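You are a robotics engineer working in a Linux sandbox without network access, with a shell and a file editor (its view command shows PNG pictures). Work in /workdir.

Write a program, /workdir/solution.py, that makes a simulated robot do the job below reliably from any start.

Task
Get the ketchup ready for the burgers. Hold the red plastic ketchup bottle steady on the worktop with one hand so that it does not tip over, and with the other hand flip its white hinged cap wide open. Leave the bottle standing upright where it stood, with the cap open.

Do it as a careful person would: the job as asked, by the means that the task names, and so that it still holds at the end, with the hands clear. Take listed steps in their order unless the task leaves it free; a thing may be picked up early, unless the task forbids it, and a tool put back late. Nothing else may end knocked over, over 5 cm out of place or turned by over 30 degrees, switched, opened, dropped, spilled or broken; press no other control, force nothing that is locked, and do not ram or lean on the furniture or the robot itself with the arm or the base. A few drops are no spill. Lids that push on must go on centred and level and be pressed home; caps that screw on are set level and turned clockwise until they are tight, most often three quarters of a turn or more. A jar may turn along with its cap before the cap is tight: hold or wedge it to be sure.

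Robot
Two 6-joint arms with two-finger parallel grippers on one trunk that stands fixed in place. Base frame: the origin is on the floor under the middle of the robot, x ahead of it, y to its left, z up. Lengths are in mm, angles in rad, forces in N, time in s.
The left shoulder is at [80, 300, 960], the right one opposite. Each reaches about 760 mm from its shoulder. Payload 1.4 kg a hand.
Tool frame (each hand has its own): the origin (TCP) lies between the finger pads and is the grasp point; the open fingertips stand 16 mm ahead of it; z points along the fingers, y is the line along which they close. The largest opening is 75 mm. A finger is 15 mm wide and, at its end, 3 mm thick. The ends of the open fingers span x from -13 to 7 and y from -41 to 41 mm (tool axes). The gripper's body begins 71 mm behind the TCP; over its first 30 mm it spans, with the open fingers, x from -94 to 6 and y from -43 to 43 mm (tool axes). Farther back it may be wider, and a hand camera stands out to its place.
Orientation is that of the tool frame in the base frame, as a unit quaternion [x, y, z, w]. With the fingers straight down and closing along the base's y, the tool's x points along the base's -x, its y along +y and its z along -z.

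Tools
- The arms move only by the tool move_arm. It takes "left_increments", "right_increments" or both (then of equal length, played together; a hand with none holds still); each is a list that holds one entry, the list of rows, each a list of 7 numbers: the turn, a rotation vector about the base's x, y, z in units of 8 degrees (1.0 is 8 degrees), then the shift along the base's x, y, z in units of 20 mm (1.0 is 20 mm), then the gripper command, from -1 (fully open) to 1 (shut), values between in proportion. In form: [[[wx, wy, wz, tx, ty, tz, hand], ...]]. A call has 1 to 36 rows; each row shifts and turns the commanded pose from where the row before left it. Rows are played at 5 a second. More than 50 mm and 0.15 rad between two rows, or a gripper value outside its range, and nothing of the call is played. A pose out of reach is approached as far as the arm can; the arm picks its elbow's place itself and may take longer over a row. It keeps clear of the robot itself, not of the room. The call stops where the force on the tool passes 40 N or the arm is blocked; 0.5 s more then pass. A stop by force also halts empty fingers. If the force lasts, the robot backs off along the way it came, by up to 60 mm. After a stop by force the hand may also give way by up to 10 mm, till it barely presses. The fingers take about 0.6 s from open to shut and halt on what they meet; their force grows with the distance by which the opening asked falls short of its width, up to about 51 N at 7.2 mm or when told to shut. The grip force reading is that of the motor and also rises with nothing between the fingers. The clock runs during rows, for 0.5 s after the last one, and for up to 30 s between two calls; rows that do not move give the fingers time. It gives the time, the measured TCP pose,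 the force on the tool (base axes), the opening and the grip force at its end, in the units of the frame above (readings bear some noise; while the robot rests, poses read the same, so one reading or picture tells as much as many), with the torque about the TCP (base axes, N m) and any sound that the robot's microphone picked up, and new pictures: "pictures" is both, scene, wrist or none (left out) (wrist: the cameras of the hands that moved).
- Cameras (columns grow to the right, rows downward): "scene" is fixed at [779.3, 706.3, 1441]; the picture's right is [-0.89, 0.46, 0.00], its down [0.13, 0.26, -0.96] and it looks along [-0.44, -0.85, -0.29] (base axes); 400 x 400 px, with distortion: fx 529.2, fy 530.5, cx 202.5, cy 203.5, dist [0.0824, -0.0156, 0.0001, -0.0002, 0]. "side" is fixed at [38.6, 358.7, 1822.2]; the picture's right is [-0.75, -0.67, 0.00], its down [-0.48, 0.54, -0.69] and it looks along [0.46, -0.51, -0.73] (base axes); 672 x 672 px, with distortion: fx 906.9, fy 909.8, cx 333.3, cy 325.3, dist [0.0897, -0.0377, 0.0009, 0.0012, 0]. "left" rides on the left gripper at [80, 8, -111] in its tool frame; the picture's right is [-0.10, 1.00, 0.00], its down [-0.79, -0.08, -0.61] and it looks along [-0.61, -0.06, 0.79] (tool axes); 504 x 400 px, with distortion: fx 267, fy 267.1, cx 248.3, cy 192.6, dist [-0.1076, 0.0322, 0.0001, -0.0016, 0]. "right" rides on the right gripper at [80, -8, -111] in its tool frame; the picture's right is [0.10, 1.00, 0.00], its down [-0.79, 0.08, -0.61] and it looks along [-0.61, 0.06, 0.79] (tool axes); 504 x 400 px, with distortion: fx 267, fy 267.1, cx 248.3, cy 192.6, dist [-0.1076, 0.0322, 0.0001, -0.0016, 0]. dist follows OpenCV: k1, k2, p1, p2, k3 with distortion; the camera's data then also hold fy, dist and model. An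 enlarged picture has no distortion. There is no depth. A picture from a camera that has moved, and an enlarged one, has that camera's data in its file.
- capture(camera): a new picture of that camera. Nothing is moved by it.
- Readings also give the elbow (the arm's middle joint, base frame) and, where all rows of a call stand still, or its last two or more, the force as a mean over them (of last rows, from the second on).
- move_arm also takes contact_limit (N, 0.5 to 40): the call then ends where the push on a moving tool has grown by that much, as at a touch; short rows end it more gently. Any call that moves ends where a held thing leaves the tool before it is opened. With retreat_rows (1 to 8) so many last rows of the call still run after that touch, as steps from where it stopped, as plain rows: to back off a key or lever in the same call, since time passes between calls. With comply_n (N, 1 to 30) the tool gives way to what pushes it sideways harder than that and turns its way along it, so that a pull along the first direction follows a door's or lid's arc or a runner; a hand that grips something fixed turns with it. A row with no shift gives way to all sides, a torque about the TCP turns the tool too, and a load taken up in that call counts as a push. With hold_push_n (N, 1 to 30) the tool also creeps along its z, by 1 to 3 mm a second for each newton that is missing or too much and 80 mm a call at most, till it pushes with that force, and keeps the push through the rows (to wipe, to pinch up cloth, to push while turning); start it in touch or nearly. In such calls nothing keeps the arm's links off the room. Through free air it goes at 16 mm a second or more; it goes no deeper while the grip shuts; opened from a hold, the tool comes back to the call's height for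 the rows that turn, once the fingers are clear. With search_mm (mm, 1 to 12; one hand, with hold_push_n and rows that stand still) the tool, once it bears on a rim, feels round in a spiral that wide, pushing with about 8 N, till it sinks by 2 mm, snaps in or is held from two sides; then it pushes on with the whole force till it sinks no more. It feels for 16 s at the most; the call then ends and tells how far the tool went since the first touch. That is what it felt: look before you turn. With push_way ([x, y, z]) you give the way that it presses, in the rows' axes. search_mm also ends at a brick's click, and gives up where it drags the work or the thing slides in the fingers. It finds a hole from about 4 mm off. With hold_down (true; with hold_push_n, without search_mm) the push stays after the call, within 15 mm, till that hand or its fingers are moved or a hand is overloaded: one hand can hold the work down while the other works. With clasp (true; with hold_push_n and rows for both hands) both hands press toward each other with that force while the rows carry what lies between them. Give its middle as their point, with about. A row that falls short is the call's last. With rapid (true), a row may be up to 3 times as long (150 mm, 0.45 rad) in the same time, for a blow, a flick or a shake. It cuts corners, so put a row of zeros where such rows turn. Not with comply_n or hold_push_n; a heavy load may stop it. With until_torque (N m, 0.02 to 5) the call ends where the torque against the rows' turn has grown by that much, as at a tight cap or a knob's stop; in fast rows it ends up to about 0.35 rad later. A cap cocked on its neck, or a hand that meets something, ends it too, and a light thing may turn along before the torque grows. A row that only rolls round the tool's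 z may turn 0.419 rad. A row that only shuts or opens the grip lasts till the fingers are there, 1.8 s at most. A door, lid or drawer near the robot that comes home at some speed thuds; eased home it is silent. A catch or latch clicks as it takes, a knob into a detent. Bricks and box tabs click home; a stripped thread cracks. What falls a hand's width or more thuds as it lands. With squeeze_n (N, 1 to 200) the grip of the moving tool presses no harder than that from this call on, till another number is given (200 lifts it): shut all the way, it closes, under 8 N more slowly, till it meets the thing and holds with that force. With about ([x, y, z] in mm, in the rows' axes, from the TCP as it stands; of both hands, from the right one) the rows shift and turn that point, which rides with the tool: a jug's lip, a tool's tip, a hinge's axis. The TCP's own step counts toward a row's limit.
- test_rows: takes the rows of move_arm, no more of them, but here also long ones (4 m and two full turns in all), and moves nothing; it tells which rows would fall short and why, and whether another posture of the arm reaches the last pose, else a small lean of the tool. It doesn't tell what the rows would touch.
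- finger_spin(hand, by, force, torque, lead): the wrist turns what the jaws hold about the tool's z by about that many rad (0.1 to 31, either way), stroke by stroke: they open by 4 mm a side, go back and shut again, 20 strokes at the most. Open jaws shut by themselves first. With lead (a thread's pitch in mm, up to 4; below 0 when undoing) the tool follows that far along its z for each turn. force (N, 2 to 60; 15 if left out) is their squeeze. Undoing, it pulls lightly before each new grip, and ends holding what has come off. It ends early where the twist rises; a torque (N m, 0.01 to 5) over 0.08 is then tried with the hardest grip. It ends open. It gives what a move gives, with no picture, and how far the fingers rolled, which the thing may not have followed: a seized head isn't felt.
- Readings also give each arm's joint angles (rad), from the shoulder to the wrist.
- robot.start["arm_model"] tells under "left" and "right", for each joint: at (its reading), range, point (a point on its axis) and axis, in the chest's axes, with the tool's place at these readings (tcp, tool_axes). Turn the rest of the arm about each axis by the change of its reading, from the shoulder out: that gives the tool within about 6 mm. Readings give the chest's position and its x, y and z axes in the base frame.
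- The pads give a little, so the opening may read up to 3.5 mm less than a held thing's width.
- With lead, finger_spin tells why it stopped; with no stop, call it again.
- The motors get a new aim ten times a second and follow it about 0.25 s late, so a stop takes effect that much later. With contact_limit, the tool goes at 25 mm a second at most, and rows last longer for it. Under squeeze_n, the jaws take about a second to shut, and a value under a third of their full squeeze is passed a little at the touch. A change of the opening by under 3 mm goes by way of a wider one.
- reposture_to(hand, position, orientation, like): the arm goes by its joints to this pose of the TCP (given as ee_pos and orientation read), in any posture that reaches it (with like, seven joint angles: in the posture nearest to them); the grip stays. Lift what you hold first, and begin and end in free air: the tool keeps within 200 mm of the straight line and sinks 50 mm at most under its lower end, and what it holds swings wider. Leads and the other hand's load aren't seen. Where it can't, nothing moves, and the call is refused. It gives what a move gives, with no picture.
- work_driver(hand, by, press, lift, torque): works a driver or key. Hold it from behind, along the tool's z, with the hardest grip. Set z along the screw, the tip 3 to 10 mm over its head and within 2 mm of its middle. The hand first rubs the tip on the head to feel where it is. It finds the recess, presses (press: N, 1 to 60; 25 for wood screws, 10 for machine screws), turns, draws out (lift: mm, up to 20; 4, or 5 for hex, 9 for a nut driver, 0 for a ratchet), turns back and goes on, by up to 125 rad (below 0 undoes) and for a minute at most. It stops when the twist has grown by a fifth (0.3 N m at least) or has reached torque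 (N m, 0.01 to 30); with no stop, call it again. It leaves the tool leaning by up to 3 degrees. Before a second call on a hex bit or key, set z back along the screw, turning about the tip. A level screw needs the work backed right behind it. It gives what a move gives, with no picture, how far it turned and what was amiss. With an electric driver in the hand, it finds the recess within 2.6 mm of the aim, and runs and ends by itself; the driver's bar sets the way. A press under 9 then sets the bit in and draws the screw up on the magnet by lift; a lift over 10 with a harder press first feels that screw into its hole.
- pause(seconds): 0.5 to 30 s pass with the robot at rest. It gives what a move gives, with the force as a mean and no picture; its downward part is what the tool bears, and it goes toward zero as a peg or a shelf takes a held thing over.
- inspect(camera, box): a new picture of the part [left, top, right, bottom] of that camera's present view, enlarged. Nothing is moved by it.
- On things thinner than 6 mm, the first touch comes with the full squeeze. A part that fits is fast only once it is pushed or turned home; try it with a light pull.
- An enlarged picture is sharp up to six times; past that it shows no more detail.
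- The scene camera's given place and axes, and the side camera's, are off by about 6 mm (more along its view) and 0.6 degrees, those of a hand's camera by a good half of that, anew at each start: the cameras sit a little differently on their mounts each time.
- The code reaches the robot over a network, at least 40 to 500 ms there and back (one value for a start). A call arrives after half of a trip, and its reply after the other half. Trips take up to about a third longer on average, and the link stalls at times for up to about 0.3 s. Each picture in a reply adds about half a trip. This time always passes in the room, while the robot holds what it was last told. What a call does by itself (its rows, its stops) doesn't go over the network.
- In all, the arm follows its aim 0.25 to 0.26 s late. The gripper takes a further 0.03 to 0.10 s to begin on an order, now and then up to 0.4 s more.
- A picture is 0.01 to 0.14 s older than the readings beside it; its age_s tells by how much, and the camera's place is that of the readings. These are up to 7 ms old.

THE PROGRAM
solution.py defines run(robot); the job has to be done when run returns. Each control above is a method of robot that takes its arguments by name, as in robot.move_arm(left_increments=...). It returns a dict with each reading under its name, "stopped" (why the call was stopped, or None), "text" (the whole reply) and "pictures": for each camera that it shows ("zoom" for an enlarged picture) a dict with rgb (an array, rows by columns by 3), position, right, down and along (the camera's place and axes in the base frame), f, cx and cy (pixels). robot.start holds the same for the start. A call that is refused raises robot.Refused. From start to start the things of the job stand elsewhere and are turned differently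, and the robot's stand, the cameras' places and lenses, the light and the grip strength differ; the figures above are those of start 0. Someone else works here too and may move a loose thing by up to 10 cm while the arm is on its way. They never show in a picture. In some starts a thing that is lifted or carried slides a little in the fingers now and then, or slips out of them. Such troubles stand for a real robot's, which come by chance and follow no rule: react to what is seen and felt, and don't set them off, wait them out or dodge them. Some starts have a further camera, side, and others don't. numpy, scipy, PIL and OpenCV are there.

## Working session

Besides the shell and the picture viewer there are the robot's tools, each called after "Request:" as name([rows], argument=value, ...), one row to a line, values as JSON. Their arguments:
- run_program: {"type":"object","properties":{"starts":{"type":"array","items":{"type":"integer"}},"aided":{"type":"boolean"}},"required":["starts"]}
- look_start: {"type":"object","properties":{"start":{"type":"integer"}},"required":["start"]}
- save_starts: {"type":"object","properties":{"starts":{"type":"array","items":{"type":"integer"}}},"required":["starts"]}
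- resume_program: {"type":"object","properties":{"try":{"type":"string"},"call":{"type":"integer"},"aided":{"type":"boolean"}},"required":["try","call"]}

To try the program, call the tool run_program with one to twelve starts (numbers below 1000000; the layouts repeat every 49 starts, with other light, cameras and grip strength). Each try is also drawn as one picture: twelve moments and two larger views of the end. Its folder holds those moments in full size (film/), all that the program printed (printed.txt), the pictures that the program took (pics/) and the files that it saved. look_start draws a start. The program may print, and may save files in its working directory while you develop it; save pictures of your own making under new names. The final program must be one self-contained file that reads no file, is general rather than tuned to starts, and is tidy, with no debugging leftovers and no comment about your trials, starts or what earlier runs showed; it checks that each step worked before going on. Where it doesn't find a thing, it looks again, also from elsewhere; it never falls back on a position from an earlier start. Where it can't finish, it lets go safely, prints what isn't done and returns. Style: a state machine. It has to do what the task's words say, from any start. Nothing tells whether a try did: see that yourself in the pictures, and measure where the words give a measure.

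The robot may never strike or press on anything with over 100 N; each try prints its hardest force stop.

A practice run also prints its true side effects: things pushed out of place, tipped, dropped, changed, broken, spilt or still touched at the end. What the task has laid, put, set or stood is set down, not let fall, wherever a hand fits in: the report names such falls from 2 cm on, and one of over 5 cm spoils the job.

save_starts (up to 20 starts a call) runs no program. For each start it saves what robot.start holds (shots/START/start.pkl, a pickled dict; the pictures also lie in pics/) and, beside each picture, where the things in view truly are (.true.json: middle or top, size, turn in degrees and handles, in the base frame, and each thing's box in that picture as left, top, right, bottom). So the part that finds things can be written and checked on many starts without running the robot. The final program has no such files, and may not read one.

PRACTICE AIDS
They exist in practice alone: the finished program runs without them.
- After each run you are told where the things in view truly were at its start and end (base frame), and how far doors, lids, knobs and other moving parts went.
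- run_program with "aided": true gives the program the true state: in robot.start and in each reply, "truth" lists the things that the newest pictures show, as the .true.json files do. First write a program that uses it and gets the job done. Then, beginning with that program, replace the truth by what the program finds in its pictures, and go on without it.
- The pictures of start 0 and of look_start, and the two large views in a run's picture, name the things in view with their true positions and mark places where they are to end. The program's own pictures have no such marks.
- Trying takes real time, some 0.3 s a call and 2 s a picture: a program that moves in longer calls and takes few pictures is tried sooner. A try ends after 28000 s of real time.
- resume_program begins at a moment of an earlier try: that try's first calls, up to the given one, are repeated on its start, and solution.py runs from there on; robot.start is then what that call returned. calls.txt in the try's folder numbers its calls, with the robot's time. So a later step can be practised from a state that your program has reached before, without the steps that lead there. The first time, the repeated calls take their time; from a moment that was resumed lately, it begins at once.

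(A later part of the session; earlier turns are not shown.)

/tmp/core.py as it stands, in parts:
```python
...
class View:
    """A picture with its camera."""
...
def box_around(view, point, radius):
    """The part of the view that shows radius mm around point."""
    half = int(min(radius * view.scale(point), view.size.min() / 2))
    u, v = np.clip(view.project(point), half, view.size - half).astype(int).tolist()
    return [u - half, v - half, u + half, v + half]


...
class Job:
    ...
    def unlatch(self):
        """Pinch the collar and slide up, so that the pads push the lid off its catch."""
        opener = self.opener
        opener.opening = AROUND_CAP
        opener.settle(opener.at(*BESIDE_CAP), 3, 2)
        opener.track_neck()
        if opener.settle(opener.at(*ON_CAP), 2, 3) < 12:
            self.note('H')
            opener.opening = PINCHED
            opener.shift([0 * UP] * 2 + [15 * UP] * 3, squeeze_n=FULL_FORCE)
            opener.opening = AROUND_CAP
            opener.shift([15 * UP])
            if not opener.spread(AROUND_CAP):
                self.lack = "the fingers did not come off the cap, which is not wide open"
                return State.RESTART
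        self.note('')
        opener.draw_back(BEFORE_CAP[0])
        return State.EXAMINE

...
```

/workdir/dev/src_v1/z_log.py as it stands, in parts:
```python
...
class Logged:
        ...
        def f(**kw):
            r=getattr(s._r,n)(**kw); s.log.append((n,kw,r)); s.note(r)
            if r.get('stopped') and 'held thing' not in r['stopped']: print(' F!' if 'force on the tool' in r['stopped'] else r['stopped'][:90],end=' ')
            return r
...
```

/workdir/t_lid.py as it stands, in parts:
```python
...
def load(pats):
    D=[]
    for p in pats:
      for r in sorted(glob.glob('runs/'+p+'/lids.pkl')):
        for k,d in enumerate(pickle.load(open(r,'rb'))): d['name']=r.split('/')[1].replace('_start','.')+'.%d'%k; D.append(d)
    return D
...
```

Request:
run_program(starts=[2001,2002,2004,2005,2009,2011,2014,2015,2017,2018], aided=true)

```text
start 2001: the program ran to its end; ended at 97 s after 85 calls; force stops 1, the hardest at 40 N; side effects: none; picture: runs/051_start2001/film.png
truly, at the start (base frame, mm): tomato ketchup bottle middle [638.0, -13.0, 1005.0], turned -119.0 degrees; tomato ketchup bottle flip lid middle [638.0, -13.0, 1108.0], turned to -0.0 degrees (shut 0.0, open 150.0); kitchen roll middle [428.0, -417.0, 1025.0], turned -60.0 degrees; dish brush middle [400.0, -625.0, 930.0], turned -78.0 degrees; washing-up liquid middle [410.0, -800.0, 979.0], turned -90.0 degrees; washing-up liquid pump middle [420.0, -800.0, 1079.0], slid to -0.0 (shut 0.0, open 13.0); bun top middle [681.0, 282.0, 931.0]; sponge middle [550.0, -680.0, 926.0]; serving platter middle [682.0, 225.0, 920.0], turned -90.0 degrees; bun top middle [681.0, 169.0, 931.0]; tongs middle [618.0, 566.0, 925.0], turned 92.0 degrees; tap lever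 middle [654.0, -595.0, 965.0], turned to -0.0 degrees (shut 0.0, open 50.0)
truly, at the end (base frame, mm): tomato ketchup bottle middle [646.0, -21.0, 1007.0]; tomato ketchup bottle flip lid middle [679.0, -43.0, 1111.0], turned to 150.0 degrees (shut 0.0, open 150.0); kitchen roll middle [428.0, -417.0, 1025.0], turned -60.0 degrees
truly, parts that move: tomato ketchup bottle flip lid turns from 0 (shut) to 150 (open) degrees: -0 at the start, -0 to 150 on the way, 150 at the end; washing-up liquid pump slides from 0 (shut) to 13 (open) mm: -0 at the start, -0 to -0 on the way, -0 at the end; tap lever turns from 0 (shut) to 50 (open) degrees: -0 at the start, -0 to -0 on the way, -0 at the end
right 25 -30 0: 78 89 84 89 68 56 turn 26/25 ;
LID -0/3 fit 48 [7,-6,117]  H [0,-2,179]; F!   [-10,1,201];
LID 62/60 fit 86 [6,-5,116] tip [0,49,217] [6,-5,116]
LID 150/150 fit 82 [7,-4,116]  turn -26/-26 ; tilt [0,-2]/ [2,-1] 49; tilt [-1,-2]/ [1,-1] 43; 74 away [12,-1,0] [8,-8,2];
LID 150/150 fit 86 [92,1,182] Done: the bottle stands in place, its cap about 150 degrees open.

start 2002: the program ran to its end; ended at 112 s after 100 calls; force stops 0; side effects: none; picture: runs/051_start2002/film.png
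truly, at the start (base frame, mm): tomato ketchup bottle middle [520.0, -13.0, 1008.0], turned -110.0 degrees; tomato ketchup bottle flip lid middle [520.0, -13.0, 1110.0], turned to -0.0 degrees (shut 0.0, open 150.0); kitchen roll middle [478.0, -417.0, 1025.0], turned -60.0 degrees; dish brush middle [450.0, -625.0, 930.0], turned -78.0 degrees; bun top middle [731.0, 282.0, 931.0]; serving platter middle [732.0, 225.0, 920.0], turned -90.0 degrees; tongs middle [668.0, 566.0, 925.0], turned 92.0 degrees; bun top middle [731.0, 169.0, 931.0]
truly, at the end (base frame, mm): tomato ketchup bottle middle [531.0, -3.0, 1010.0]; tomato ketchup bottle flip lid middle [567.0, -19.0, 1113.0], turned to 150.0 degrees (shut 0.0, open 150.0); kitchen roll middle [478.0, -417.0, 1025.0], turned -60.0 degrees
truly, parts that move: tomato ketchup bottle flip lid turns from 0 (shut) to 150 (open) degrees: -0 at the start, -0 to 150 on the way, 150 at the end
right 10 -60 0: 96 99 92 85 67 50 turn 10/10 ;
LID 0/3 fit 61 [9,-2,117]  H [-1,-2,176];  [-1,0,233];
LID 29/30 fit 72 [9,-1,118]  up [-30,15,231];
LID 49/51 fit 67 [9,1,116] tip [2,49,217] [8,2,116]
LID 150/147 fit 68 [9,2,116]  turn -10/-10 ; tilt [2,-2]/ [4,0] 51; tilt [0,-2]/ [3,0] 52; tilt [0,-2]/ [3,0] 54; 63 away [12,11,0] [11,10,2];
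LID 150/147 fit 67 [85,1,186] Done: the bottle stands in place, its cap about 147 degrees open.

start 2004: the program ran to its end; ended at 93 s after 86 calls; force stops 0; side effects: none; picture: runs/051_start2004/film.png
truly, at the start (base frame, mm): tomato ketchup bottle middle [504.0, -130.0, 1008.0], turned 76.0 degrees; tomato ketchup bottle flip lid middle [504.0, -130.0, 1110.0], turned to -0.0 degrees (shut 0.0, open 150.0); kitchen roll middle [528.0, -467.0, 1025.0], turned -60.0 degrees
truly, at the end (base frame, mm): tomato ketchup bottle middle [496.0, -140.0, 1010.0]; tomato ketchup bottle flip lid middle [458.0, -130.0, 1113.0], turned to 150.0 degrees (shut 0.0, open 150.0); kitchen roll middle [528.0, -467.0, 1025.0], turned -60.0 degrees
truly, parts that move: tomato ketchup bottle flip lid turns from 0 (shut) to 150 (open) degrees: -0 at the start, -0 to 150 on the way, 150 at the end
left 0 -110 20: 94 94 99 91 70 49
LID 0/0 fit 88 [10,-2,115]  H [-2,-1,180];  [4,11,245];
LID 57/54 fit 66 [10,0,114] tip [5,49,219] [10,0,114]
LID 150/147 fit 65 [10,0,115]  tilt [2,-2]/ [3,-2] 55; tilt [1,-2]/ [3,-2] 54; tilt [1,-1]/ [3,-1] 51; 90 away [-7,-11,-2] [-8,-10,2];
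LID 150/150 fit 89 [88,0,183] Done: the bottle stands in place, its cap about 150 degrees open.

start 2005: the program ran to its end; ended at 89 s after 83 calls; force stops 0; side effects: none; picture: runs/051_start2005/film.png
truly, at the start (base frame, mm): tomato ketchup bottle middle [533.0, -59.0, 1008.0], turned 110.0 degrees; tomato ketchup bottle flip lid middle [533.0, -59.0, 1110.0], turned to -0.0 degrees (shut 0.0, open 150.0); kitchen roll middle [528.0, -367.0, 1025.0], turned -60.0 degrees; dish brush middle [500.0, -575.0, 930.0], turned -78.0 degrees
truly, at the end (base frame, mm): tomato ketchup bottle middle [538.0, -57.0, 1010.0]; tomato ketchup bottle flip lid middle [499.0, -65.0, 1113.0], turned to 150.0 degrees (shut 0.0, open 150.0); kitchen roll middle [528.0, -367.0, 1025.0], turned -60.0 degrees
truly, parts that move: tomato ketchup bottle flip lid turns from 0 (shut) to 150 (open) degrees: -0 at the start, -0 to 150 on the way, 150 at the end
left -25 -100 20: 98 99 83 95 73 39 turn -23/-25 ;
LID -0/0 fit 97 [11,-3,117]  H [-3,0,179];  [-4,-1,238];
LID 50/51 fit 88 [9,4,116] tip [3,48,210] [8,5,116]
LID 150/153 fit 92 [9,3,116]  turn 22/23 ; tilt [0,4]/ [-1,0] 25; 89 away [5,1,2] [5,2,2];
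LID 150/150 fit 96 [94,-1,184] Done: the bottle stands in place, its cap about 150 degrees open.

start 2009: the program ran to its end; ended at 117 s after 94 calls; force stops 1, the hardest at 40 N; side effects: none; picture: runs/051_start2009/film.png
truly, at the start (base frame, mm): tomato ketchup bottle middle [514.0, 23.0, 1008.0], turned 153.0 degrees; tomato ketchup bottle flip lid middle [514.0, 23.0, 1110.0], turned to -0.0 degrees (shut 0.0, open 150.0); kitchen roll middle [478.0, -517.0, 1025.0], turned -60.0 degrees; tongs middle [668.0, 466.0, 925.0], turned 92.0 degrees; bun top middle [731.0, 182.0, 931.0]
truly, at the end (base frame, mm): tomato ketchup bottle middle [513.0, 23.0, 1010.0]; tomato ketchup bottle flip lid middle [493.0, -11.0, 1113.0], turned to 150.0 degrees (shut 0.0, open 150.0); kitchen roll middle [478.0, -517.0, 1025.0], turned -60.0 degrees
truly, parts that move: tomato ketchup bottle flip lid turns from 0 (shut) to 150 (open) degrees: -0 at the start, -0 to 150 on the way, 150 at the end
left -60 -100 10: 73 100 86 91 75 38 turn -56/-60 ;
LID -0/0 fit 93 [9,-3,118]  H [-2,0,179]; F!   [-3,3,208];
LID 1/0 fit 89 [13,-5,118]  up [-5,23,209];
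LID 86/81 fit 89 [7,-1,117] tip [5,49,214] [6,-1,117]
LID 150/147 fit 92 [7,0,117]  turn 55/56 ; tilt [0,0]/ [0,0] 45; 85 away [2,1,-1] [-1,0,2];
LID 150/150 fit 89 [89,3,184] Done: the bottle stands in place, its cap about 150 degrees open.

start 2011: the program ran to its end; ended at 102 s after 81 calls; force stops 0; side effects: none; picture: runs/051_start2011/film.png
truly, at the start (base frame, mm): tomato ketchup bottle middle [491.0, 28.0, 1008.0], turned -16.0 degrees; tomato ketchup bottle flip lid middle [491.0, 28.0, 1110.0], turned to -0.0 degrees (shut 0.0, open 150.0); kitchen roll middle [478.0, -417.0, 1025.0], turned -60.0 degrees; dish brush middle [450.0, -625.0, 930.0], turned -78.0 degrees; bun top middle [731.0, 282.0, 931.0]; serving platter middle [732.0, 225.0, 920.0], turned -90.0 degrees; tongs middle [668.0, 566.0, 925.0], turned 92.0 degrees; bun top middle [731.0, 169.0, 931.0]
truly, at the end (base frame, mm): tomato ketchup bottle middle [486.0, 23.0, 1010.0]; tomato ketchup bottle flip lid middle [497.0, 61.0, 1113.0], turned to 150.0 degrees (shut 0.0, open 150.0); kitchen roll middle [478.0, -417.0, 1025.0], turned -60.0 degrees
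truly, parts that move: tomato ketchup bottle flip lid turns from 0 (shut) to 150 (open) degrees: -0 at the start, -0 to 150 on the way, 150 at the end
left -55 60 0: 92 87 98 87 70 52 turn -56/-55 ;
LID -0/3 fit 42 [-7,-7,117]  H [3,-1,177];  [3,3,197];
LID 105/108 fit 72 [-10,10,118] tip [-3,49,219] [-10,10,119]
LID 150/147 fit 89 [-10,5,119]  turn 55/56 ; tilt [3,1]/ [0,0] 41; 81 away [-2,-6,0] [-5,-5,2];
LID 150/150 fit 94 [-93,-3,182] Done: the bottle stands in place, its cap about 150 degrees open.

start 2014: the program ran to its end; ended at 317 s after 223 calls; force stops 1, the hardest at 40 N; side effects: none; picture: runs/051_start2014/film.png
truly, at the start (base frame, mm): tomato ketchup bottle middle [492.0, 102.0, 1008.0], turned 9.0 degrees; tomato ketchup bottle flip lid middle [492.0, 102.0, 1110.0], turned to -0.0 degrees (shut 0.0, open 150.0); kitchen roll middle [428.0, -417.0, 1025.0], turned -60.0 degrees; dish brush middle [400.0, -625.0, 930.0], turned -78.0 degrees; washing-up liquid middle [410.0, -800.0, 979.0], turned -90.0 degrees; bun top middle [681.0, 282.0, 931.0]; serving platter middle [682.0, 225.0, 920.0], turned -90.0 degrees; bun top middle [681.0, 169.0, 931.0]; tongs middle [618.0, 566.0, 925.0], turned 92.0 degrees
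truly, at the end (base frame, mm): tomato ketchup bottle middle [470.0, 101.0, 1010.0]; tomato ketchup bottle flip lid middle [466.0, 140.0, 1113.0], turned to 150.0 degrees (shut 0.0, open 150.0); kitchen roll middle [428.0, -417.0, 1025.0], turned -60.0 degrees; bun top middle [681.0, 169.0, 931.0]
truly, parts that move: tomato ketchup bottle flip lid turns from 0 (shut) to 150 (open) degrees: -0 at the start, -0 to 150 on the way, 150 at the end; washing-up liquid pump slides from 0 (shut) to 13 (open) mm: -0 at the start, -0 to -0 on the way, -0 at the end
left -70 50 0: 87 82 93 92 79 56 turn -72/-70 ;
LID -0/3 fit 55 [-7,-9,117]  H [5,0,178];  [-9,1,209];
LID -0/0 fit 56 [-6,-14,117]  up [32,9,230];
LID -0/3 fit 62 [-6,-11,117]  H [3,-3,179]; F!   [1,-4,201];
LID 1/3 fit 81 [-6,-13,117]  up [33,11,237];
LID 44/39 fit 82 [-7,-5,118] tip [-4,47,208] [-7,6,125]
LID 90/117 fit 49 [-8,4,126] tip [-4,46,208] [-9,5,125]
LID 120/156 fit 38 [-9,4,124]  turn 73/72 ; tilt [18,1]/ [-2,1] 18; 75 away [-23,-9,2] [-26,-11,2]; 74 51 tilt [3,0]/ [-2,1] 43; 77 away [-10,1,0] [-15,1,2];
LID 120/120 fit 93 [-84,-3,184] RESTART
left -70 60 0: 91 86 98 80 75 47 turn -69/-70 ;
LID 120/120 fit 89 [-8,-2,119] tip [-2,50,215] [-8,-2,119]
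LID 150/150 fit 90 [-8,-2,119]  turn 67/69 ; tilt [3,-1]/ [-1,-1] 44; 84 away [-8,-1,0] [-22,-1,2];
LID 150/150 fit 92 [-89,-2,187] Done: the bottle stands in place, its cap about 150 degrees open.

start 2015: the program ran to its end; ended at 169 s after 141 calls; force stops 0; side effects: none; picture: runs/051_start2015/film.png
truly, at the start (base frame, mm): tomato ketchup bottle middle [516.0, 191.0, 1008.0], turned 144.0 degrees; tomato ketchup bottle flip lid middle [516.0, 191.0, 1110.0], turned to -0.0 degrees (shut 0.0, open 150.0); kitchen roll middle [478.0, -367.0, 1025.0], turned -60.0 degrees; serving platter middle [732.0, 275.0, 920.0], turned -90.0 degrees; bun top middle [731.0, 332.0, 931.0]; bun top middle [731.0, 219.0, 931.0]
truly, at the end (base frame, mm): tomato ketchup bottle middle [511.0, 188.0, 1010.0]; tomato ketchup bottle flip lid middle [484.0, 160.0, 1113.0], turned to 150.0 degrees (shut 0.0, open 150.0); kitchen roll middle [478.0, -367.0, 1025.0], turned -60.0 degrees
truly, parts that move: tomato ketchup bottle flip lid turns from 0 (shut) to 150 (open) degrees: -0 at the start, -0 to 150 on the way, 150 at the end
left -35 -110 0: 69 99 97 92 72 55 turn -31/-35 ;
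LID -0/0 fit 100 [11,-5,117]  H [-3,0,178];  [-2,5,207];
LID -0/0 fit 89 [9,-3,118]  up [8,32,245];
LID 0/3 fit 97 [9,-2,118]  H [-2,1,179];  [-2,6,219];
LID -0/3 fit 100 [9,-2,118]  up [6,31,240];
LID -0/6 fit 94 [8,-2,118]  H [-3,0,182];  [-6,2,195];
LID 30/33 fit 66 [5,7,116] tip [3,49,211] [5,9,116]
LID 150/150 fit 78 [7,7,116]  turn 28/31 ; tilt [0,-1]/ [0,-1] 54; 80 away [0,-6,-1] [-5,-3,2];
LID 150/147 fit 84 [97,-1,182] Done: the bottle stands in place, its cap about 147 degrees open.

start 2017: the program ran to its end; ended at 263 s after 268 calls; force stops 4, the hardest at 40 N; side effects: none; picture: runs/051_start2017/film.png
truly, at the start (base frame, mm): tomato ketchup bottle middle [527.0, 145.0, 1008.0], turned 120.0 degrees; tomato ketchup bottle flip lid middle [527.0, 145.0, 1110.0], turned to -0.0 degrees (shut 0.0, open 150.0); kitchen roll middle [478.0, -367.0, 1025.0], turned -60.0 degrees; dish brush middle [450.0, -575.0, 930.0], turned -78.0 degrees; serving platter middle [732.0, 275.0, 920.0], turned -90.0 degrees; bun top middle [731.0, 332.0, 931.0]; bun top middle [731.0, 219.0, 931.0]
truly, at the end (base frame, mm): tomato ketchup bottle middle [525.0, 147.0, 1010.0]; tomato ketchup bottle flip lid middle [488.0, 134.0, 1113.0], turned to 150.0 degrees (shut 0.0, open 150.0); kitchen roll middle [478.0, -367.0, 1025.0], turned -60.0 degrees
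truly, parts that move: tomato ketchup bottle flip lid turns from 0 (shut) to 150 (open) degrees: -0 at the start, -0 to 150 on the way, 150 at the end
left -10 -110 0: 96 95 91 95 80 52 turn -7/-10 ;
LID 1/0 fit 90 [9,-3,117]  H [-2,1,179];  [-5,1,238];
LID 0/0 fit 61 [10,0,116]  up [-3,22,209];
LID 0/0 fit 75 [10,1,116]  H [-2,0,180]; F!   [-10,-5,202];
LID 0/3 fit 85 [9,0,115]  up [5,30,219];
LID 0/0 fit 88 [9,0,116]  H [-2,1,174]; F!   [-8,0,197];
LID 0/0 fit 88 [8,-1,116]  up [1,31,228];
LID 0/0 fit 88 [8,0,116]  H [-3,0,180]; F!   [-2,-3,209];
LID 0/0 fit 82 [8,0,116]  up [5,31,217];
LID 0/0 fit 84 [8,1,116]  H [-3,0,177];  [-5,-1,213];
LID 0/0 fit 86 [7,0,116]  up [7,30,225];
LID 0/0 fit 87 [7,0,116]  H [-3,1,180];  [2,-1,215];
LID 0/0 fit 77 [6,0,116]  up [4,31,215];
LID 0/3 fit 93 [7,1,116]  H [-2,1,180]; F!   [-11,-4,198];
LID 26/24 fit 79 [6,0,117]  up [1,30,234];
LID 47/54 fit 81 [6,0,117] tip [4,49,215] [6,0,117]
LID 150/150 fit 83 [7,1,117]  tilt [-1,1]/ [1,1] 47; 86 away [-1,-7,1] [-2,2,2];
LID 150/150 fit 89 [88,-3,184] Done: the bottle stands in place, its cap about 150 degrees open.

start 2018: the program ran to its end; ended at 118 s after 97 calls; force stops 0; side effects: none; picture: runs/051_start2018/film.png
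truly, at the start (base frame, mm): tomato ketchup bottle middle [490.0, -22.0, 1008.0], turned 37.0 degrees; tomato ketchup bottle flip lid middle [490.0, -22.0, 1110.0], turned to -0.0 degrees (shut 0.0, open 150.0); kitchen roll middle [528.0, -367.0, 1025.0], turned -60.0 degrees; dish brush middle [500.0, -575.0, 930.0], turned -78.0 degrees
truly, at the end (base frame, mm): tomato ketchup bottle middle [480.0, -15.0, 1010.0]; tomato ketchup bottle flip lid middle [456.0, 16.0, 1113.0], turned to 150.0 degrees (shut 0.0, open 150.0); kitchen roll middle [528.0, -367.0, 1025.0], turned -60.0 degrees
truly, parts that move: tomato ketchup bottle flip lid turns from 0 (shut) to 150 (open) degrees: -0 at the start, -0 to 150 on the way, 150 at the end
right 50 100 20: 59 100 99 91 71 36 turn 46/50 ;
LID 0/6 fit 97 [-12,-9,117]  H [2,0,180];  [5,5,257];
LID 20/24 fit 94 [-10,-4,119]  up [3,23,217];
LID 47/48 fit 90 [-9,-2,117] tip [-5,50,212] [-9,-2,118]
LID 150/150 fit 90 [-9,-1,118]  turn -43/-46 ; tilt [2,-3]/ [1,0] 27; 76 away [-5,13,0] [-10,7,2];
LID 150/150 fit 82 [-93,-1,178] Done: the bottle stands in place, its cap about 150 degrees open.
```

View /workdir/runs/051_start2014/film.png

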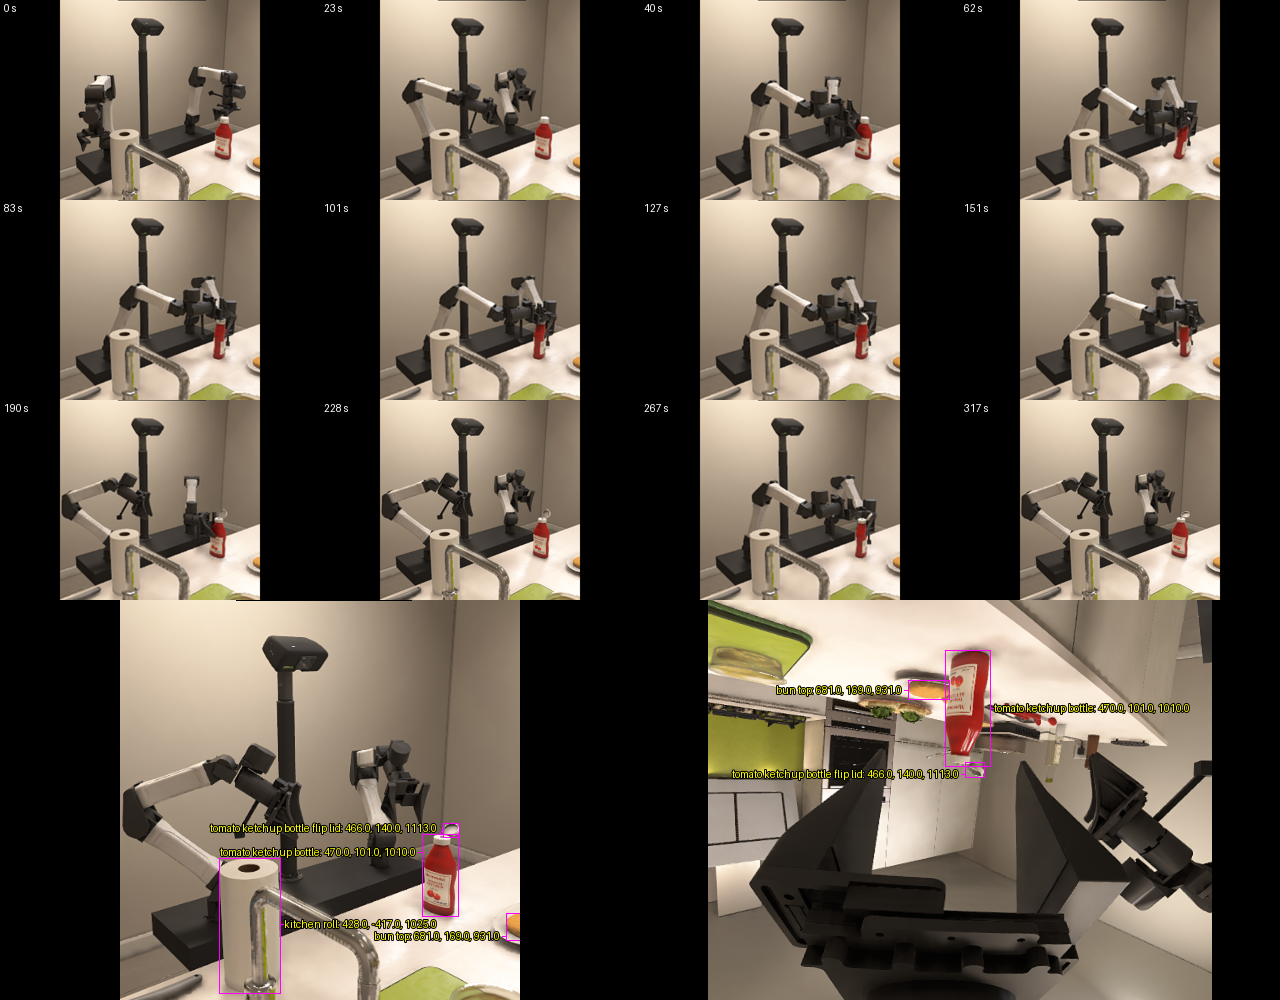

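```bash
cd /workdir; cat trace.py; ls runs/051_start2014 runs/051_start2014/pics | head -150 | tr '\n' ' '; cat lidshow.py
```

```text
import sys,pickle,glob; sys.path.insert(0,'/tmp')
from core import *
np.set_printoptions(suppress=True,precision=0,linewidth=200)
L=pickle.load(open(f'runs/{sys.argv[1]}/out.pkl','rb')); side=sys.argv[2] if len(sys.argv)>2 else None
lo,hi=(int(sys.argv[3]),int(sys.argv[4])) if len(sys.argv)>3 else (0,999)
I=lambda v:str([int(round(float(x))) for x in v]).replace(' ','')
last=None
for i,(n,kw,r) in enumerate(L):
    if not lo<=i<=hi: continue
    T={t['name'].split()[-1]:t for t in r.get('truth') or []}
    if 'lid' in T and 'bottle' in T:
        s=(T['bottle']['centre'],T['lid']['pivot'],int(heading_of(T['lid']['axis'])+180),round(T['lid']['axis'][2],2),T['lid']['now'],T['bottle'].get('top_z'))
        if last is None or np.abs(np.subtract(s[0],last[0])).max()>2 or abs(s[4]-last[4])>3: print(i,'   truth',*s); last=s
    for sd in ('left','right'):
        if sd+'_increments' in kw and side in (sd,'both'):
            rows=np.array(kw[sd+'_increments'][0]); R=Rotation.from_quat(r[sd+'_orientation'])
            print(i,sd[0],len(rows),I(rows[:,:3].sum(0)*8),I(rows[:,3:6].sum(0)*20),'->',I(r[sd+'_ee_pos']),I(R.as_euler('ZYZ',degrees=True)-[0,90,0]),'w%.0f'%r[sd+'_grip_width'],'F',I(r[sd+'_contact_force']),(r['stopped'] or '')[:40])
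runs/051_start2014: calls.txt film film.png lids.pkl out.pkl pics printed.txt solution.py  runs/051_start2014/pics: 000_left.json 000_left.png 000_right.json 000_right.png 000_scene.json 000_scene.png 000_side.json 000_side.png 006_scene.json 006_scene.png 008_left.json 008_left.png 009_zoom.json 009_zoom.png 012_right.json 012_right.png 013_zoom.json 013_zoom.png 015_right.json 015_right.png 018_right.json 018_right.png 022_left.json 022_left.png 024_left.json 024_left.png 026_left.json 026_left.png 030_left.json 030_left.png 043_right.json 043_right.png 044_zoom.json 044_zoom.png 047_right.json 047_right.png 048_zoom.json 048_zoom.png 061_right.json 061_right.png 062_zoom.json 062_zoom.png 065_right.json 065_right.png 066_zoom.json 066_zoom.png 078_right.json 078_right.png 079_zoom.json 079_zoom.png 082_right.json 082_right.png 083_zoom.json 083_zoom.png 093_right.json 093_right.png 094_zoom.json 094_zoom.png 098_right.json 098_right.png 099_zoom.json 099_zoom.png 110_right.json 110_right.png 111_zoom.json 111_zoom.png 126_right.json 126_right.png 127_zoom.json 127_zoom.png 140_right.json 140_right.png 141_zoom.json 141_zoom.png 147_left.json 147_left.png 157_left.json 157_left.png 160_left.json 160_left.png 165_left.json 165_left.png 172_left.json 172_left.png 182_left.json 182_left.png 185_left.json 185_left.png 186_zoom.json 186_zoom.png 193_scene.json 193_scene.png 195_left.json 195_left.png 196_zoom.json 196_zoom.png 198_right.json 198_right.png 199_zoom.json 199_zoom.png 201_right.json 201_right.png 204_right.json 204_right.png 207_left.json 207_left.png 209_left.json 209_left.png 211_left.json 211_left.png 215_left.json 215_left.png 225_right.json 225_right.png 226_zoom.json 226_zoom.png 238_right.json 238_right.png 239_zoom.json 239_zoom.png 244_left.json 244_left.png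 254_left.json 254_left.png 256_left.json 256_left.png 257_zoom.json 257_zoom.png import sys,glob,pickle; sys.path.insert(0,'/tmp')
from core import *
ims=[]; w=int(sys.argv[1]); n=int(sys.argv[2])
for name in sys.argv[3:]:
    r,s,k=name.split('.'); d=pickle.load(open(f'runs/{r}_start{s}/lids.pkl','rb'))[int(k)]
    v=View(d['view']); b=Pose(*d['bottle']); e=measure_lid(v,b); im=(255*(v.rgb[...,::-1]/255)**.7).astype(np.uint8).copy(); sc=v.scale(b.out(HINGE))
    for a,c in ((d['angle'],(0,255,0)),(e,(255,0,0))):
        for p in v.project(b.out(lid_outline(b.into(v.eye),a)[::2,0])): cv2.circle(im,tuple(int(x) for x in p),1,c,-1)
    for p in v.project(shown_outline(v,b,SHOULDER)[0]): cv2.circle(im,tuple(int(x) for x in p),1,(0,255,255),-1)
    c=v.project(b.out([0,5,190.])); h=int(62*sc); im=cv2.getRectSubPix(im,(2*h,2*h),tuple(map(float,c)))
    im=cv2.resize(im[::-1,::-1].copy(),(w,w),interpolation=cv2.INTER_AREA)
    cv2.putText(im,'%s a%d e%d'%(name,d['angle'],e),(3,14),0,0.45,(0,0,255),1); ims.append(im)
while len(ims)%n: ims.append(ims[0]*0)
cv2.imwrite('pics/a.png',np.vstack([np.hstack(ims[i:i+n]) for i in range(0,len(ims),n)]))
```

```bash
cd /workdir; python3 trace.py 051_start2014 both 104 158; sed -i 's/measure_lid(v,b)/measure_lid(v,b,range(151))/' lidshow.py; python3 lidshow.py 320 4 051.2014.3 051.2014.4 051.2014.5 051.2014.6; python3 - <<'E'
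import cv2,numpy as np,glob
fs=sorted(glob.glob('/workdir/runs/051_start2014/film/*.png')); print([f.split('/')[-1] for f in fs])
a=cv2.imread('/workdir/pics/a.png')
ims=[cv2.resize(cv2.imread(f)[140:340,200:400],(320,320),interpolation=cv2.INTER_CUBIC) for f in fs[5:8]]+[cv2.resize(cv2.imread('/workdir/runs/051_start2014/pics/140_right.png')[::-1,::-1][:,52:452],(320,320))]
cv2.imwrite('/workdir/pics/a.png',np.vstack([a,np.hstack(ims)]))
E
```

```text
104    truth [495.0, 104.0, 1013.0] [526.0, 86.0, 1105.0] 290 0.29 89.8 1111.0
105 r 5 [0,0,0] [30,30,-8] -> [516,42,1124] [84,-1,-1] w75 F [-9,-5,-4] 
106 r 1 [0,1,0] [3,1,-7] -> [518,44,1117] [84,-1,0] w75 F [-5,-2,0] 
107 r 2 [0,0,0] [4,14,-2] -> [521,56,1116] [84,0,0] w75 F [-7,-5,-1] 
108 r 3 [0,0,0] [18,11,-1] -> [539,68,1114] [84,0,0] w75 F [-7,-5,-2] 
109 r 4 [0,0,0] [27,16,1] -> [566,83,1115] [84,0,0] w75 F [-7,-4,-3] 
110    truth [496.0, 106.0, 1012.0] [529.0, 85.0, 1104.0] 293 0.33 120.4 1110.0
110 r 2 [0,0,0] [16,10,-6] -> [579,95,1110] [84,0,0] w75 F [-7,-3,-1] 
111 r 3 [0,0,0] [-23,-24,42] -> [562,76,1145] [84,-1,-1] w75 F [8,3,3] 
112 r 5 [0,0,0] [-6,-60,0] -> [556,16,1141] [84,0,0] w75 F [7,2,2] 
113 l 2 [0,2,-1] [-4,-3,-7] -> [485,113,1038] [-63,-4,3] w37 F [1,0,5] 
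114 r 5 [0,-1,0] [-58,6,-23] -> [498,19,1120] [84,0,0] w75 F [6,2,2] 
117 r 2 [0,0,0] [-2,-17,0] -> [497,5,1119] [84,0,0] w75 F [5,2,0] 
118    truth [497.0, 103.0, 1012.0] [530.0, 81.0, 1103.0] 294 0.35 120.4 1109.0
118 r 11 [-32,16,-41] [-275,-164,-29] -> [224,-162,1091] [42,34,-1] w75 F [3,-3,0] 
119 l 15 [0,0,73] [-5,-9,0] -> [481,103,1039] [10,-4,-5] w37 F [-2,2,3] 
120    truth [495.0, 100.0, 1012.0] [523.0, 127.0, 1103.0] 7 0.33 120.4 1110.0
120 l 1 [3,2,0] [-4,-2,0] -> [480,100,1039] [9,-3,-3] w37 F [2,-1,3] 
122    truth [492.0, 100.0, 1013.0] [516.0, 127.0, 1105.0] 6 0.28 120.4 1112.0
122 l 2 [0,0,0] [0,0,0] -> [478,100,1035] [10,-2,-2] w42 F [1,-2,1] 
123 l 2 [0,0,0] [0,0,0] -> [478,100,1036] [10,-2,-2] w46 F [1,0,2] 
124    truth [488.0, 101.0, 1014.0] [507.0, 130.0, 1106.0] 7 0.24 120.4 1115.0
124 l 2 [0,0,0] [0,0,0] -> [477,102,1032] [10,-2,0] w51 F [0,-1,2] 
125 l 2 [0,0,0] [0,0,0] -> [477,102,1030] [10,-1,0] w55 F [0,-1,1] 
126    truth [489.0, 98.0, 1014.0] [509.0, 124.0, 1107.0] 7 0.24 120.4 1115.0
126 l 2 [0,0,0] [0,0,0] -> [476,102,1030] [10,-1,0] w60 F [0,1,0] 
127    truth [464.0, 92.0, 1010.0] [461.0, 112.0, 1106.0] 2 -0.02 120.4 1110.0
127 l 1 [0,0,0] [0,0,0] -> [475,104,1022] [10,0,2] w75 F [0,0,-1] 
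128 l 6 [0,0,0] [-79,-13,0] -> [398,91,1013] [11,1,4] w75 F [3,-3,-1] 
129 l 3 [-5,-5,-1] [-26,-7,54] -> [371,84,1067] [9,-3,-2] w75 F [2,-2,-1] 
131 l 3 [1,-2,-3] [25,-3,-27] -> [394,82,1046] [6,-5,-2] w75 F [-1,1,3] 
132 l 1 [1,0,-1] [2,0,-6] -> [395,81,1040] [6,-5,-2] w75 F [-1,-1,1] 
134 l 5 [0,1,0] [61,10,-1] -> [455,92,1036] [5,-4,-1] w75 F [-4,2,1] 
135 l 1 [0,0,0] [1,-1,3] -> [457,90,1036] [5,-4,-1] w75 F [-2,2,-2] 
136 l 1 [-1,0,0] [0,0,3] -> [457,90,1036] [5,-4,-1] w75 F [-3,0,-1] 
138 l 1 [0,-1,0] [-6,2,2] -> [454,92,1039] [5,-4,-1] w75 F [4,-5,-1] 
139 l 1 [0,0,0] [-3,1,-1] -> [451,93,1038] [5,-4,-1] w75 F [4,-3,0] 
140 l 1 [0,0,0] [0,0,0] -> [450,92,1038] [5,-4,-1] w39 F [2,-1,1] 
141    truth [483.0, 102.0, 1010.0] [488.0, 122.0, 1106.0] 2 0.06 120.4 1108.0
141 l 14 [0,0,0] [23,9,0] -> [471,102,1039] [5,-4,0] w38 F [-1,1,5] 
142 r 1 [0,1,-1] [0,2,-3] -> [221,-159,1090] [41,35,0] w75 F [1,-2,-3] 
144    truth [475.0, 102.0, 1009.0] [472.0, 121.0, 1106.0] 4 -0.02 120.4 1108.0
144 l 2 [0,0,0] [0,0,0] -> [471,102,1040] [5,-4,0] w42 F [-1,0,2] 
145 l 2 [0,0,0] [0,0,0] -> [471,102,1041] [5,-4,-1] w47 F [-1,1,2] 
146 l 2 [0,0,0] [0,0,0] -> [471,102,1042] [5,-4,-1] w52 F [-2,0,2] 
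147 l 2 [0,0,0] [0,0,0] -> [472,102,1043] [5,-4,-1] w57 F [-2,0,2] 
148 l 2 [0,0,0] [0,0,0] -> [472,102,1043] [5,-4,-1] w62 F [0,0,2] 
149 l 1 [0,0,0] [0,0,0] -> [472,102,1042] [5,-5,-1] w75 F [0,0,0] 
150 l 6 [0,0,0] [-78,-7,0] -> [396,95,1039] [5,-4,-1] w75 F [4,-4,-1] 
151 l 2 [0,0,0] [-28,-2,27] -> [368,93,1068] [5,-5,-2] w75 F [3,-2,-4] 
153 l 3 [0,-1,0] [20,-3,34] -> [386,90,1096] [5,-5,-1] w75 F [0,-1,-3] 
154 l 1 [-1,0,0] [3,0,5] -> [389,91,1101] [6,-6,-2] w75 F [-3,1,-3] 
157 r 1 [0,0,1] [1,1,-1] -> [221,-159,1090] [41,35,0] w75 F [0,1,1] 
158 l 1 [0,0,0] [0,0,0] -> [389,91,1102] [6,-6,-2] w75 F [-1,0,-2] 
['00_0s.png', '01_23s.png', '02_40s.png', '03_62s.png', '04_83s.png', '05_101s.png', '06_127s.png', '07_151s.png', '08_190s.png', '09_228s.png', '10_267s.png', '11_317s.png']
```

View /workdir/pics/a.png

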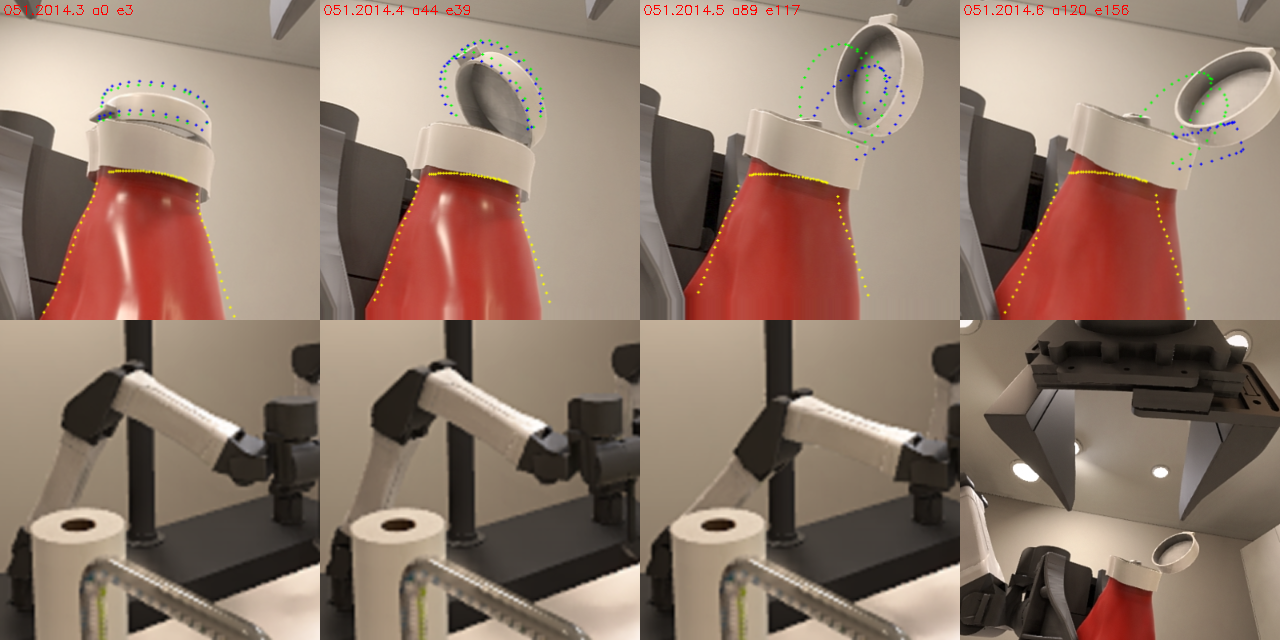

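```bash
cd /workdir; python3 trace.py 051_start2014 both 22 104 | awk '/truth/ || / l / || $1>=88'
```

```text
22    truth [492.0, 102.0, 1008.0] [489.0, 122.0, 1107.0] 9 0.0 -0.0 None
23 l 5 [0,-1,1] [61,13,-1] -> [479,98,1041] [9,-3,-3] w75 F [-5,3,0] 
24 l 1 [0,1,0] [0,2,-5] -> [480,99,1037] [9,-3,-2] w75 F [-3,2,2] 
26 l 1 [0,0,0] [-3,3,-2] -> [479,99,1033] [9,-3,-2] w75 F [1,-1,1] 
27 l 1 [0,0,0] [-3,3,1] -> [477,101,1032] [9,-2,-2] w75 F [2,-4,-1] 
28 l 1 [0,0,0] [0,1,2] -> [476,102,1034] [9,-2,-2] w75 F [2,-2,-1] 
29 l 1 [0,0,0] [0,0,0] -> [476,98,1034] [8,-3,-2] w44 F [3,-2,1] 
30    truth [479.0, 92.0, 1009.0] [501.0, 103.0, 1105.0] 295 0.0 -0.0 1125.0
30 l 15 [0,0,-70] [5,9,0] -> [467,104,1032] [-64,-2,-2] w41 F [-6,-2,-1] 
31    truth [482.0, 92.0, 1009.0] [504.0, 100.0, 1105.0] 292 0.01 -0.0 1125.0
31 l 2 [1,-4,0] [14,7,0] -> [471,105,1031] [-67,-3,0] w41 F [-11,-2,2] 
32 l 2 [1,-2,3] [10,6,1] -> [474,106,1031] [-66,-3,1] w41 F [-10,-2,1] 
40    truth [487.0, 96.0, 1009.0] [514.0, 108.0, 1104.0] 292 -0.01 -0.0 1120.0
43    truth [478.0, 89.0, 1009.0] [496.0, 94.0, 1106.0] 289 0.01 0.1 1117.0
47    truth [481.0, 89.0, 1009.0] [502.0, 95.0, 1106.0] 289 0.02 -0.0 1119.0
47 l 3 [0,0,6] [16,11,0] -> [470,102,1031] [-68,-3,1] w41 F [-6,-1,1] 
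61 l 2 [1,-1,3] [10,9,0] -> [473,103,1031] [-66,-3,1] w41 F [-4,-2,0] 
74 l 3 [0,-1,4] [13,11,0] -> [471,102,1031] [-67,-3,1] w41 F [-5,-2,1] 
84    truth [483.0, 90.0, 1010.0] [506.0, 95.0, 1106.0] 288 0.03 44.2 1112.0
88    truth [488.0, 93.0, 1010.0] [513.0, 99.0, 1106.0] 288 0.03 44.3 1112.0
88 l 2 [0,-1,3] [9,7,-1] -> [478,107,1032] [-65,-3,1] w41 F [-3,-3,1] 
89 r 4 [0,0,0] [-52,-1,-26] -> [482,13,1127] [84,0,0] w75 F [7,1,1] 
92 r 4 [0,0,0] [26,25,-13] -> [503,36,1119] [84,-1,-1] w75 F [-4,-2,-1] 
93    truth [491.0, 98.0, 1011.0] [514.0, 91.0, 1107.0] 281 0.12 44.5 1113.0
93 r 1 [0,0,0] [5,3,-5] -> [508,38,1115] [84,-1,0] w75 F [-4,-3,-2] 
94 r 2 [0,0,0] [3,14,-3] -> [510,52,1116] [84,0,0] w75 F [-5,-2,-1] 
95 r 1 [0,0,0] [1,0,-3] -> [512,53,1113] [84,0,0] w75 F [-3,-3,1] 
96 r 3 [0,0,0] [17,10,6] -> [527,61,1120] [84,0,0] w75 F [-9,-4,-3] 
97    truth [496.0, 103.0, 1012.0] [526.0, 87.0, 1105.0] 286 0.25 64.0 1111.0
97 r 4 [0,0,0] [28,18,0] -> [557,79,1121] [84,-1,0] w75 F [-6,-3,-2] 
98    truth [496.0, 103.0, 1013.0] [526.0, 87.0, 1105.0] 288 0.26 89.8 1111.0
98 r 2 [0,0,0] [14,9,-8] -> [569,89,1116] [84,0,0] w75 F [-1,0,0] 
99 r 3 [0,0,0] [-23,-23,42] -> [550,71,1147] [84,0,0] w75 F [10,6,2] 
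100 r 5 [0,0,0] [-6,-60,0] -> [543,11,1144] [84,0,1] w75 F [8,3,0] 
101 l 2 [0,2,-2] [-6,-2,-8] -> [485,112,1039] [-64,-4,4] w37 F [-1,-3,1] 
102 r 5 [1,-2,0] [-56,6,-21] -> [488,14,1125] [84,0,0] w75 F [6,1,1] 
```

```bash
cd /workdir; cat > t_tilt.py <<'E'
import sys,pickle,glob; sys.path.insert(0,'/tmp')
from core import *
out=[]
for f in sorted(glob.glob('runs/0[3-5]*/out.pkl')):
    name=f.split('/')[1].replace('_start','.')
    if name<sys.argv[1]: continue
    try: L=pickle.load(open(f,'rb'))
    except Exception as e: continue
    A=[];P=0
    for i,(n,kw,r) in enumerate(L):
        T={t['name'].split()[-1]:t for t in r.get('truth') or []}
        P+=kw.get('squeeze_n')==200
        if 'lid' in T and 'bottle' in T: A.append((np.degrees(np.arcsin(T['lid']['axis'][2])),T['lid']['now'],n))
    a=[x[0] for x in A if x[2]=='inspect']
    if a: out.append('%s:%d(p%d)'%(name,max(a,key=abs),P))
print(' '.join(out))
E
python3 t_tilt.py 040; sed -n '105,118p' runs/051_start2014/calls.txt | cut -c1-150
```

```text
046.0:-1(p1) 046.14:0(p1) 046.2:-1(p1) 046.34:0(p1) 046.35:2(p4) 046.4:4(p1) 047.1:1(p1) 047.12:1(p1) 047.13:5(p2) 047.29:1(p2) 047.3:1(p1) 047.35:1(p1) 047.38:-1(p1) 047.44:2(p2) 047.45:-2(p1) 047.6:0(p1) 048.16:1(p1) 048.24:0(p1) 048.31:3(p1) 048.43:1(p1) 048.48:5(p1) 048.5:1(p3) 048.7:0(p1) 048.9:5(p1) 049.10:0(p3) 049.11:5(p1) 049.15:3(p1) 049.17:-2(p2) 049.18:0(p1) 049.19:1(p1) 049.20:-3(p3) 049.21:0(p2) 049.22:2(p1) 049.8:1(p3) 051.2001:0(p1) 051.2002:1(p1) 051.2004:1(p1) 051.2005:1(p1) 051.2009:-1(p1) 051.2011:4(p1) 051.2014:20(p2) 051.2015:-1(p3) 051.2017:-1(p7) 051.2018:2(p1)
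105 145.4 s move_arm
106 146.5 s move_arm
107 147.8 s move_arm
108 149.3 s move_arm
109 151.0 s move_arm
110 152.3 s move_arm
111 153.9 s move_arm
112 155.8 s move_arm
113 157.2 s move_arm
114 159.2 s move_arm
115 159.6 s capture
116 160.2 s inspect
117 161.8 s move_arm
118 165.2 s move_arm
```

```bash
cd /workdir; sed -n '86,93p' runs/051_start2014/calls.txt; python3 - <<'E'
import pickle
L=pickle.load(open('runs/051_start2014/out.pkl','rb'))
calls=[(n,kw) for n,kw,r in L[92:99]]
open('solution.py','w').write(open('/tmp/core.py').read()+'''
CALLS=%r
def run(robot):
    ims=[]
    def shot(tag):
        row=[]
        for cam in ('side','scene'):
            v=View(robot.capture(camera=cam)['pictures'][cam]) if cam not in V else V[cam]; V[cam]=v
            r=robot.inspect(camera=cam,box=box_around(v,np.array([490,90,1040.]),160)); row.append(cv2.resize(r['pictures']['zoom']['rgb'][...,::-1],(380,380),interpolation=cv2.INTER_AREA))
            T={t['name'].split()[-1]:t for t in r.get('truth') or []}
        print(tag,T['bottle']['centre'],T.get('lid',{}).get('axis'),T.get('lid',{}).get('now'),r.get('left_ee_pos'),r.get('left_grip_width'),r.get('left_grasp_force'))
        ims.append(np.vstack(row))
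    V={}
    shot('a'); robot.pause(seconds=10); shot('after pause')
    for i,(n,kw) in enumerate(CALLS):
        r=getattr(robot,n)(**kw); print(i,r['left_ee_pos'],r['left_grip_width'],r['left_grasp_force'],r['left_contact_force'])
        if i in (0,3): shot(i)
    cv2.imwrite('m.png',np.hstack(ims))
'''%calls)
for i in range(84,100): r=L[i][2]; print(i,L[i][0],r.get('clock'),r.get('left_ee_pos'),r.get('left_grip_width'),r.get('left_grasp_force'),r.get('left_contact_force'))
E
```

```text
86 118.0 s move_arm
87 119.8 s move_arm
88 121.2 s move_arm
89 122.8 s move_arm
90 123.2 s capture
91 123.8 s inspect
92 126.5 s move_arm
93 127.8 s move_arm
84 move_arm 115.1 [472.3, 102.9, 1032.3] 41.1 20.8 [-3.9, -1.8, 1.6]
85 move_arm 116.5 [472.4, 103.0, 1032.4] 41.1 21.1 [-4.6, -2.5, 1.4]
86 move_arm 118.0 [472.8, 103.7, 1032.2] 41.1 20.5 [-3.0, -1.4, 0.8]
87 move_arm 119.8 [472.9, 103.8, 1032.2] 41.1 20.8 [-3.4, -2.5, 1.2]
88 move_arm 121.2 [477.8, 106.6, 1032.5] 41.1 20.9 [-3.2, -2.6, 1.4]
89 move_arm 122.8 [477.8, 106.6, 1032.5] 41.1 21.0 [-3.7, -3.0, 0.8]
90 capture None None None None None
91 inspect None None None None None
92 move_arm 126.5 [481.3, 108.3, 1035.0] 38.6 21.0 [-4.3, -3.1, 3.2]
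93 move_arm 127.8 [482.5, 108.6, 1036.9] 38.6 21.5 [-2.2, -4.4, 0.9]
94 move_arm 129.1 [483.3, 108.9, 1037.4] 38.6 21.6 [-2.4, -3.8, 2.5]
95 move_arm 130.3 [483.4, 109.0, 1037.5] 38.6 21.0 [-2.4, -2.9, 1.2]
96 move_arm 131.8 [483.8, 109.4, 1037.8] 38.6 21.6 [-0.8, -2.7, 1.5]
97 move_arm 133.6 [486.8, 111.7, 1039.0] 36.8 21.2 [0.4, -3.2, 0.9]
98 move_arm 134.9 [487.3, 111.7, 1039.7] 36.8 20.4 [-1.1, -3.0, 1.0]
99 move_arm 136.4 [487.4, 112.2, 1039.8] 36.5 22.5 [-0.9, -2.5, 1.9]
```

Request:
resume_program(try="051_start2014", call=91, aided=true)

```text
start 2014: the program ran to its end; ended at 152 s after 18 calls; force stops 1, the hardest at 40 N; side effects: ketchup is still touched; picture: runs/052_start2014/film.png
truly, at the start (base frame, mm): tomato ketchup bottle middle [492.0, 102.0, 1008.0], turned 9.0 degrees; tomato ketchup bottle flip lid middle [492.0, 102.0, 1110.0], turned to -0.0 degrees (shut 0.0, open 150.0); kitchen roll middle [428.0, -417.0, 1025.0], turned -60.0 degrees; dish brush middle [400.0, -625.0, 930.0], turned -78.0 degrees; washing-up liquid middle [410.0, -800.0, 979.0], turned -90.0 degrees; bun top middle [681.0, 282.0, 931.0]; serving platter middle [682.0, 225.0, 920.0], turned -90.0 degrees; bun top middle [681.0, 169.0, 931.0]; tongs middle [618.0, 566.0, 925.0], turned 92.0 degrees
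truly, at the end (base frame, mm): tomato ketchup bottle middle [498.0, 103.0, 1012.0]; tomato ketchup bottle flip lid middle [532.0, 85.0, 1125.0], turned to 81.4 degrees (shut 0.0, open 150.0); bun top middle [681.0, 169.0, 931.0]; serving platter middle [682.0, 225.0, 920.0], turned -90.0 degrees; bun top middle [681.0, 282.0, 931.0]; mayonnaise tub middle [828.0, -197.0, 946.0], turned -90.0 degrees
truly, parts that move: tomato ketchup bottle flip lid turns from 0 (shut) to 150 (open) degrees: -0 at the start, -0 to 81.4 on the way, 81.4 at the end
a [491.0, 97.0, 1011.0] [-0.21, 0.97, 0.09] 44.4 None None None
after pause [494.0, 101.0, 1012.0] [-0.25, 0.96, 0.16] 44.9 None None None
0 [485.8, 111.3, 1038.9] 38.0 23.0 [-0.8, -0.9, 0.8]
0 [494.0, 101.0, 1012.0] [-0.25, 0.96, 0.16] 45.0 None None None
1 [485.8, 111.4, 1038.7] 37.9 20.9 [-2.3, -1.6, 1.0]
2 [488.1, 113.2, 1039.1] 36.2 22.5 [-1.6, -0.3, 0.7]
3 [488.0, 113.1, 1039.2] 36.2 22.6 [-0.2, -1.9, 1.4]
3 [498.0, 102.0, 1012.0] [-0.33, 0.91, 0.25] 45.0 None None None
4 [488.2, 113.3, 1039.5] 36.2 23.4 [-1.1, -1.3, 1.1]
5 [488.4, 113.4, 1039.6] 36.2 22.2 [-0.7, -1.2, -0.1]
6 [488.3, 113.6, 1039.6] 36.2 22.3 [0.0, -2.6, 0.0]
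```

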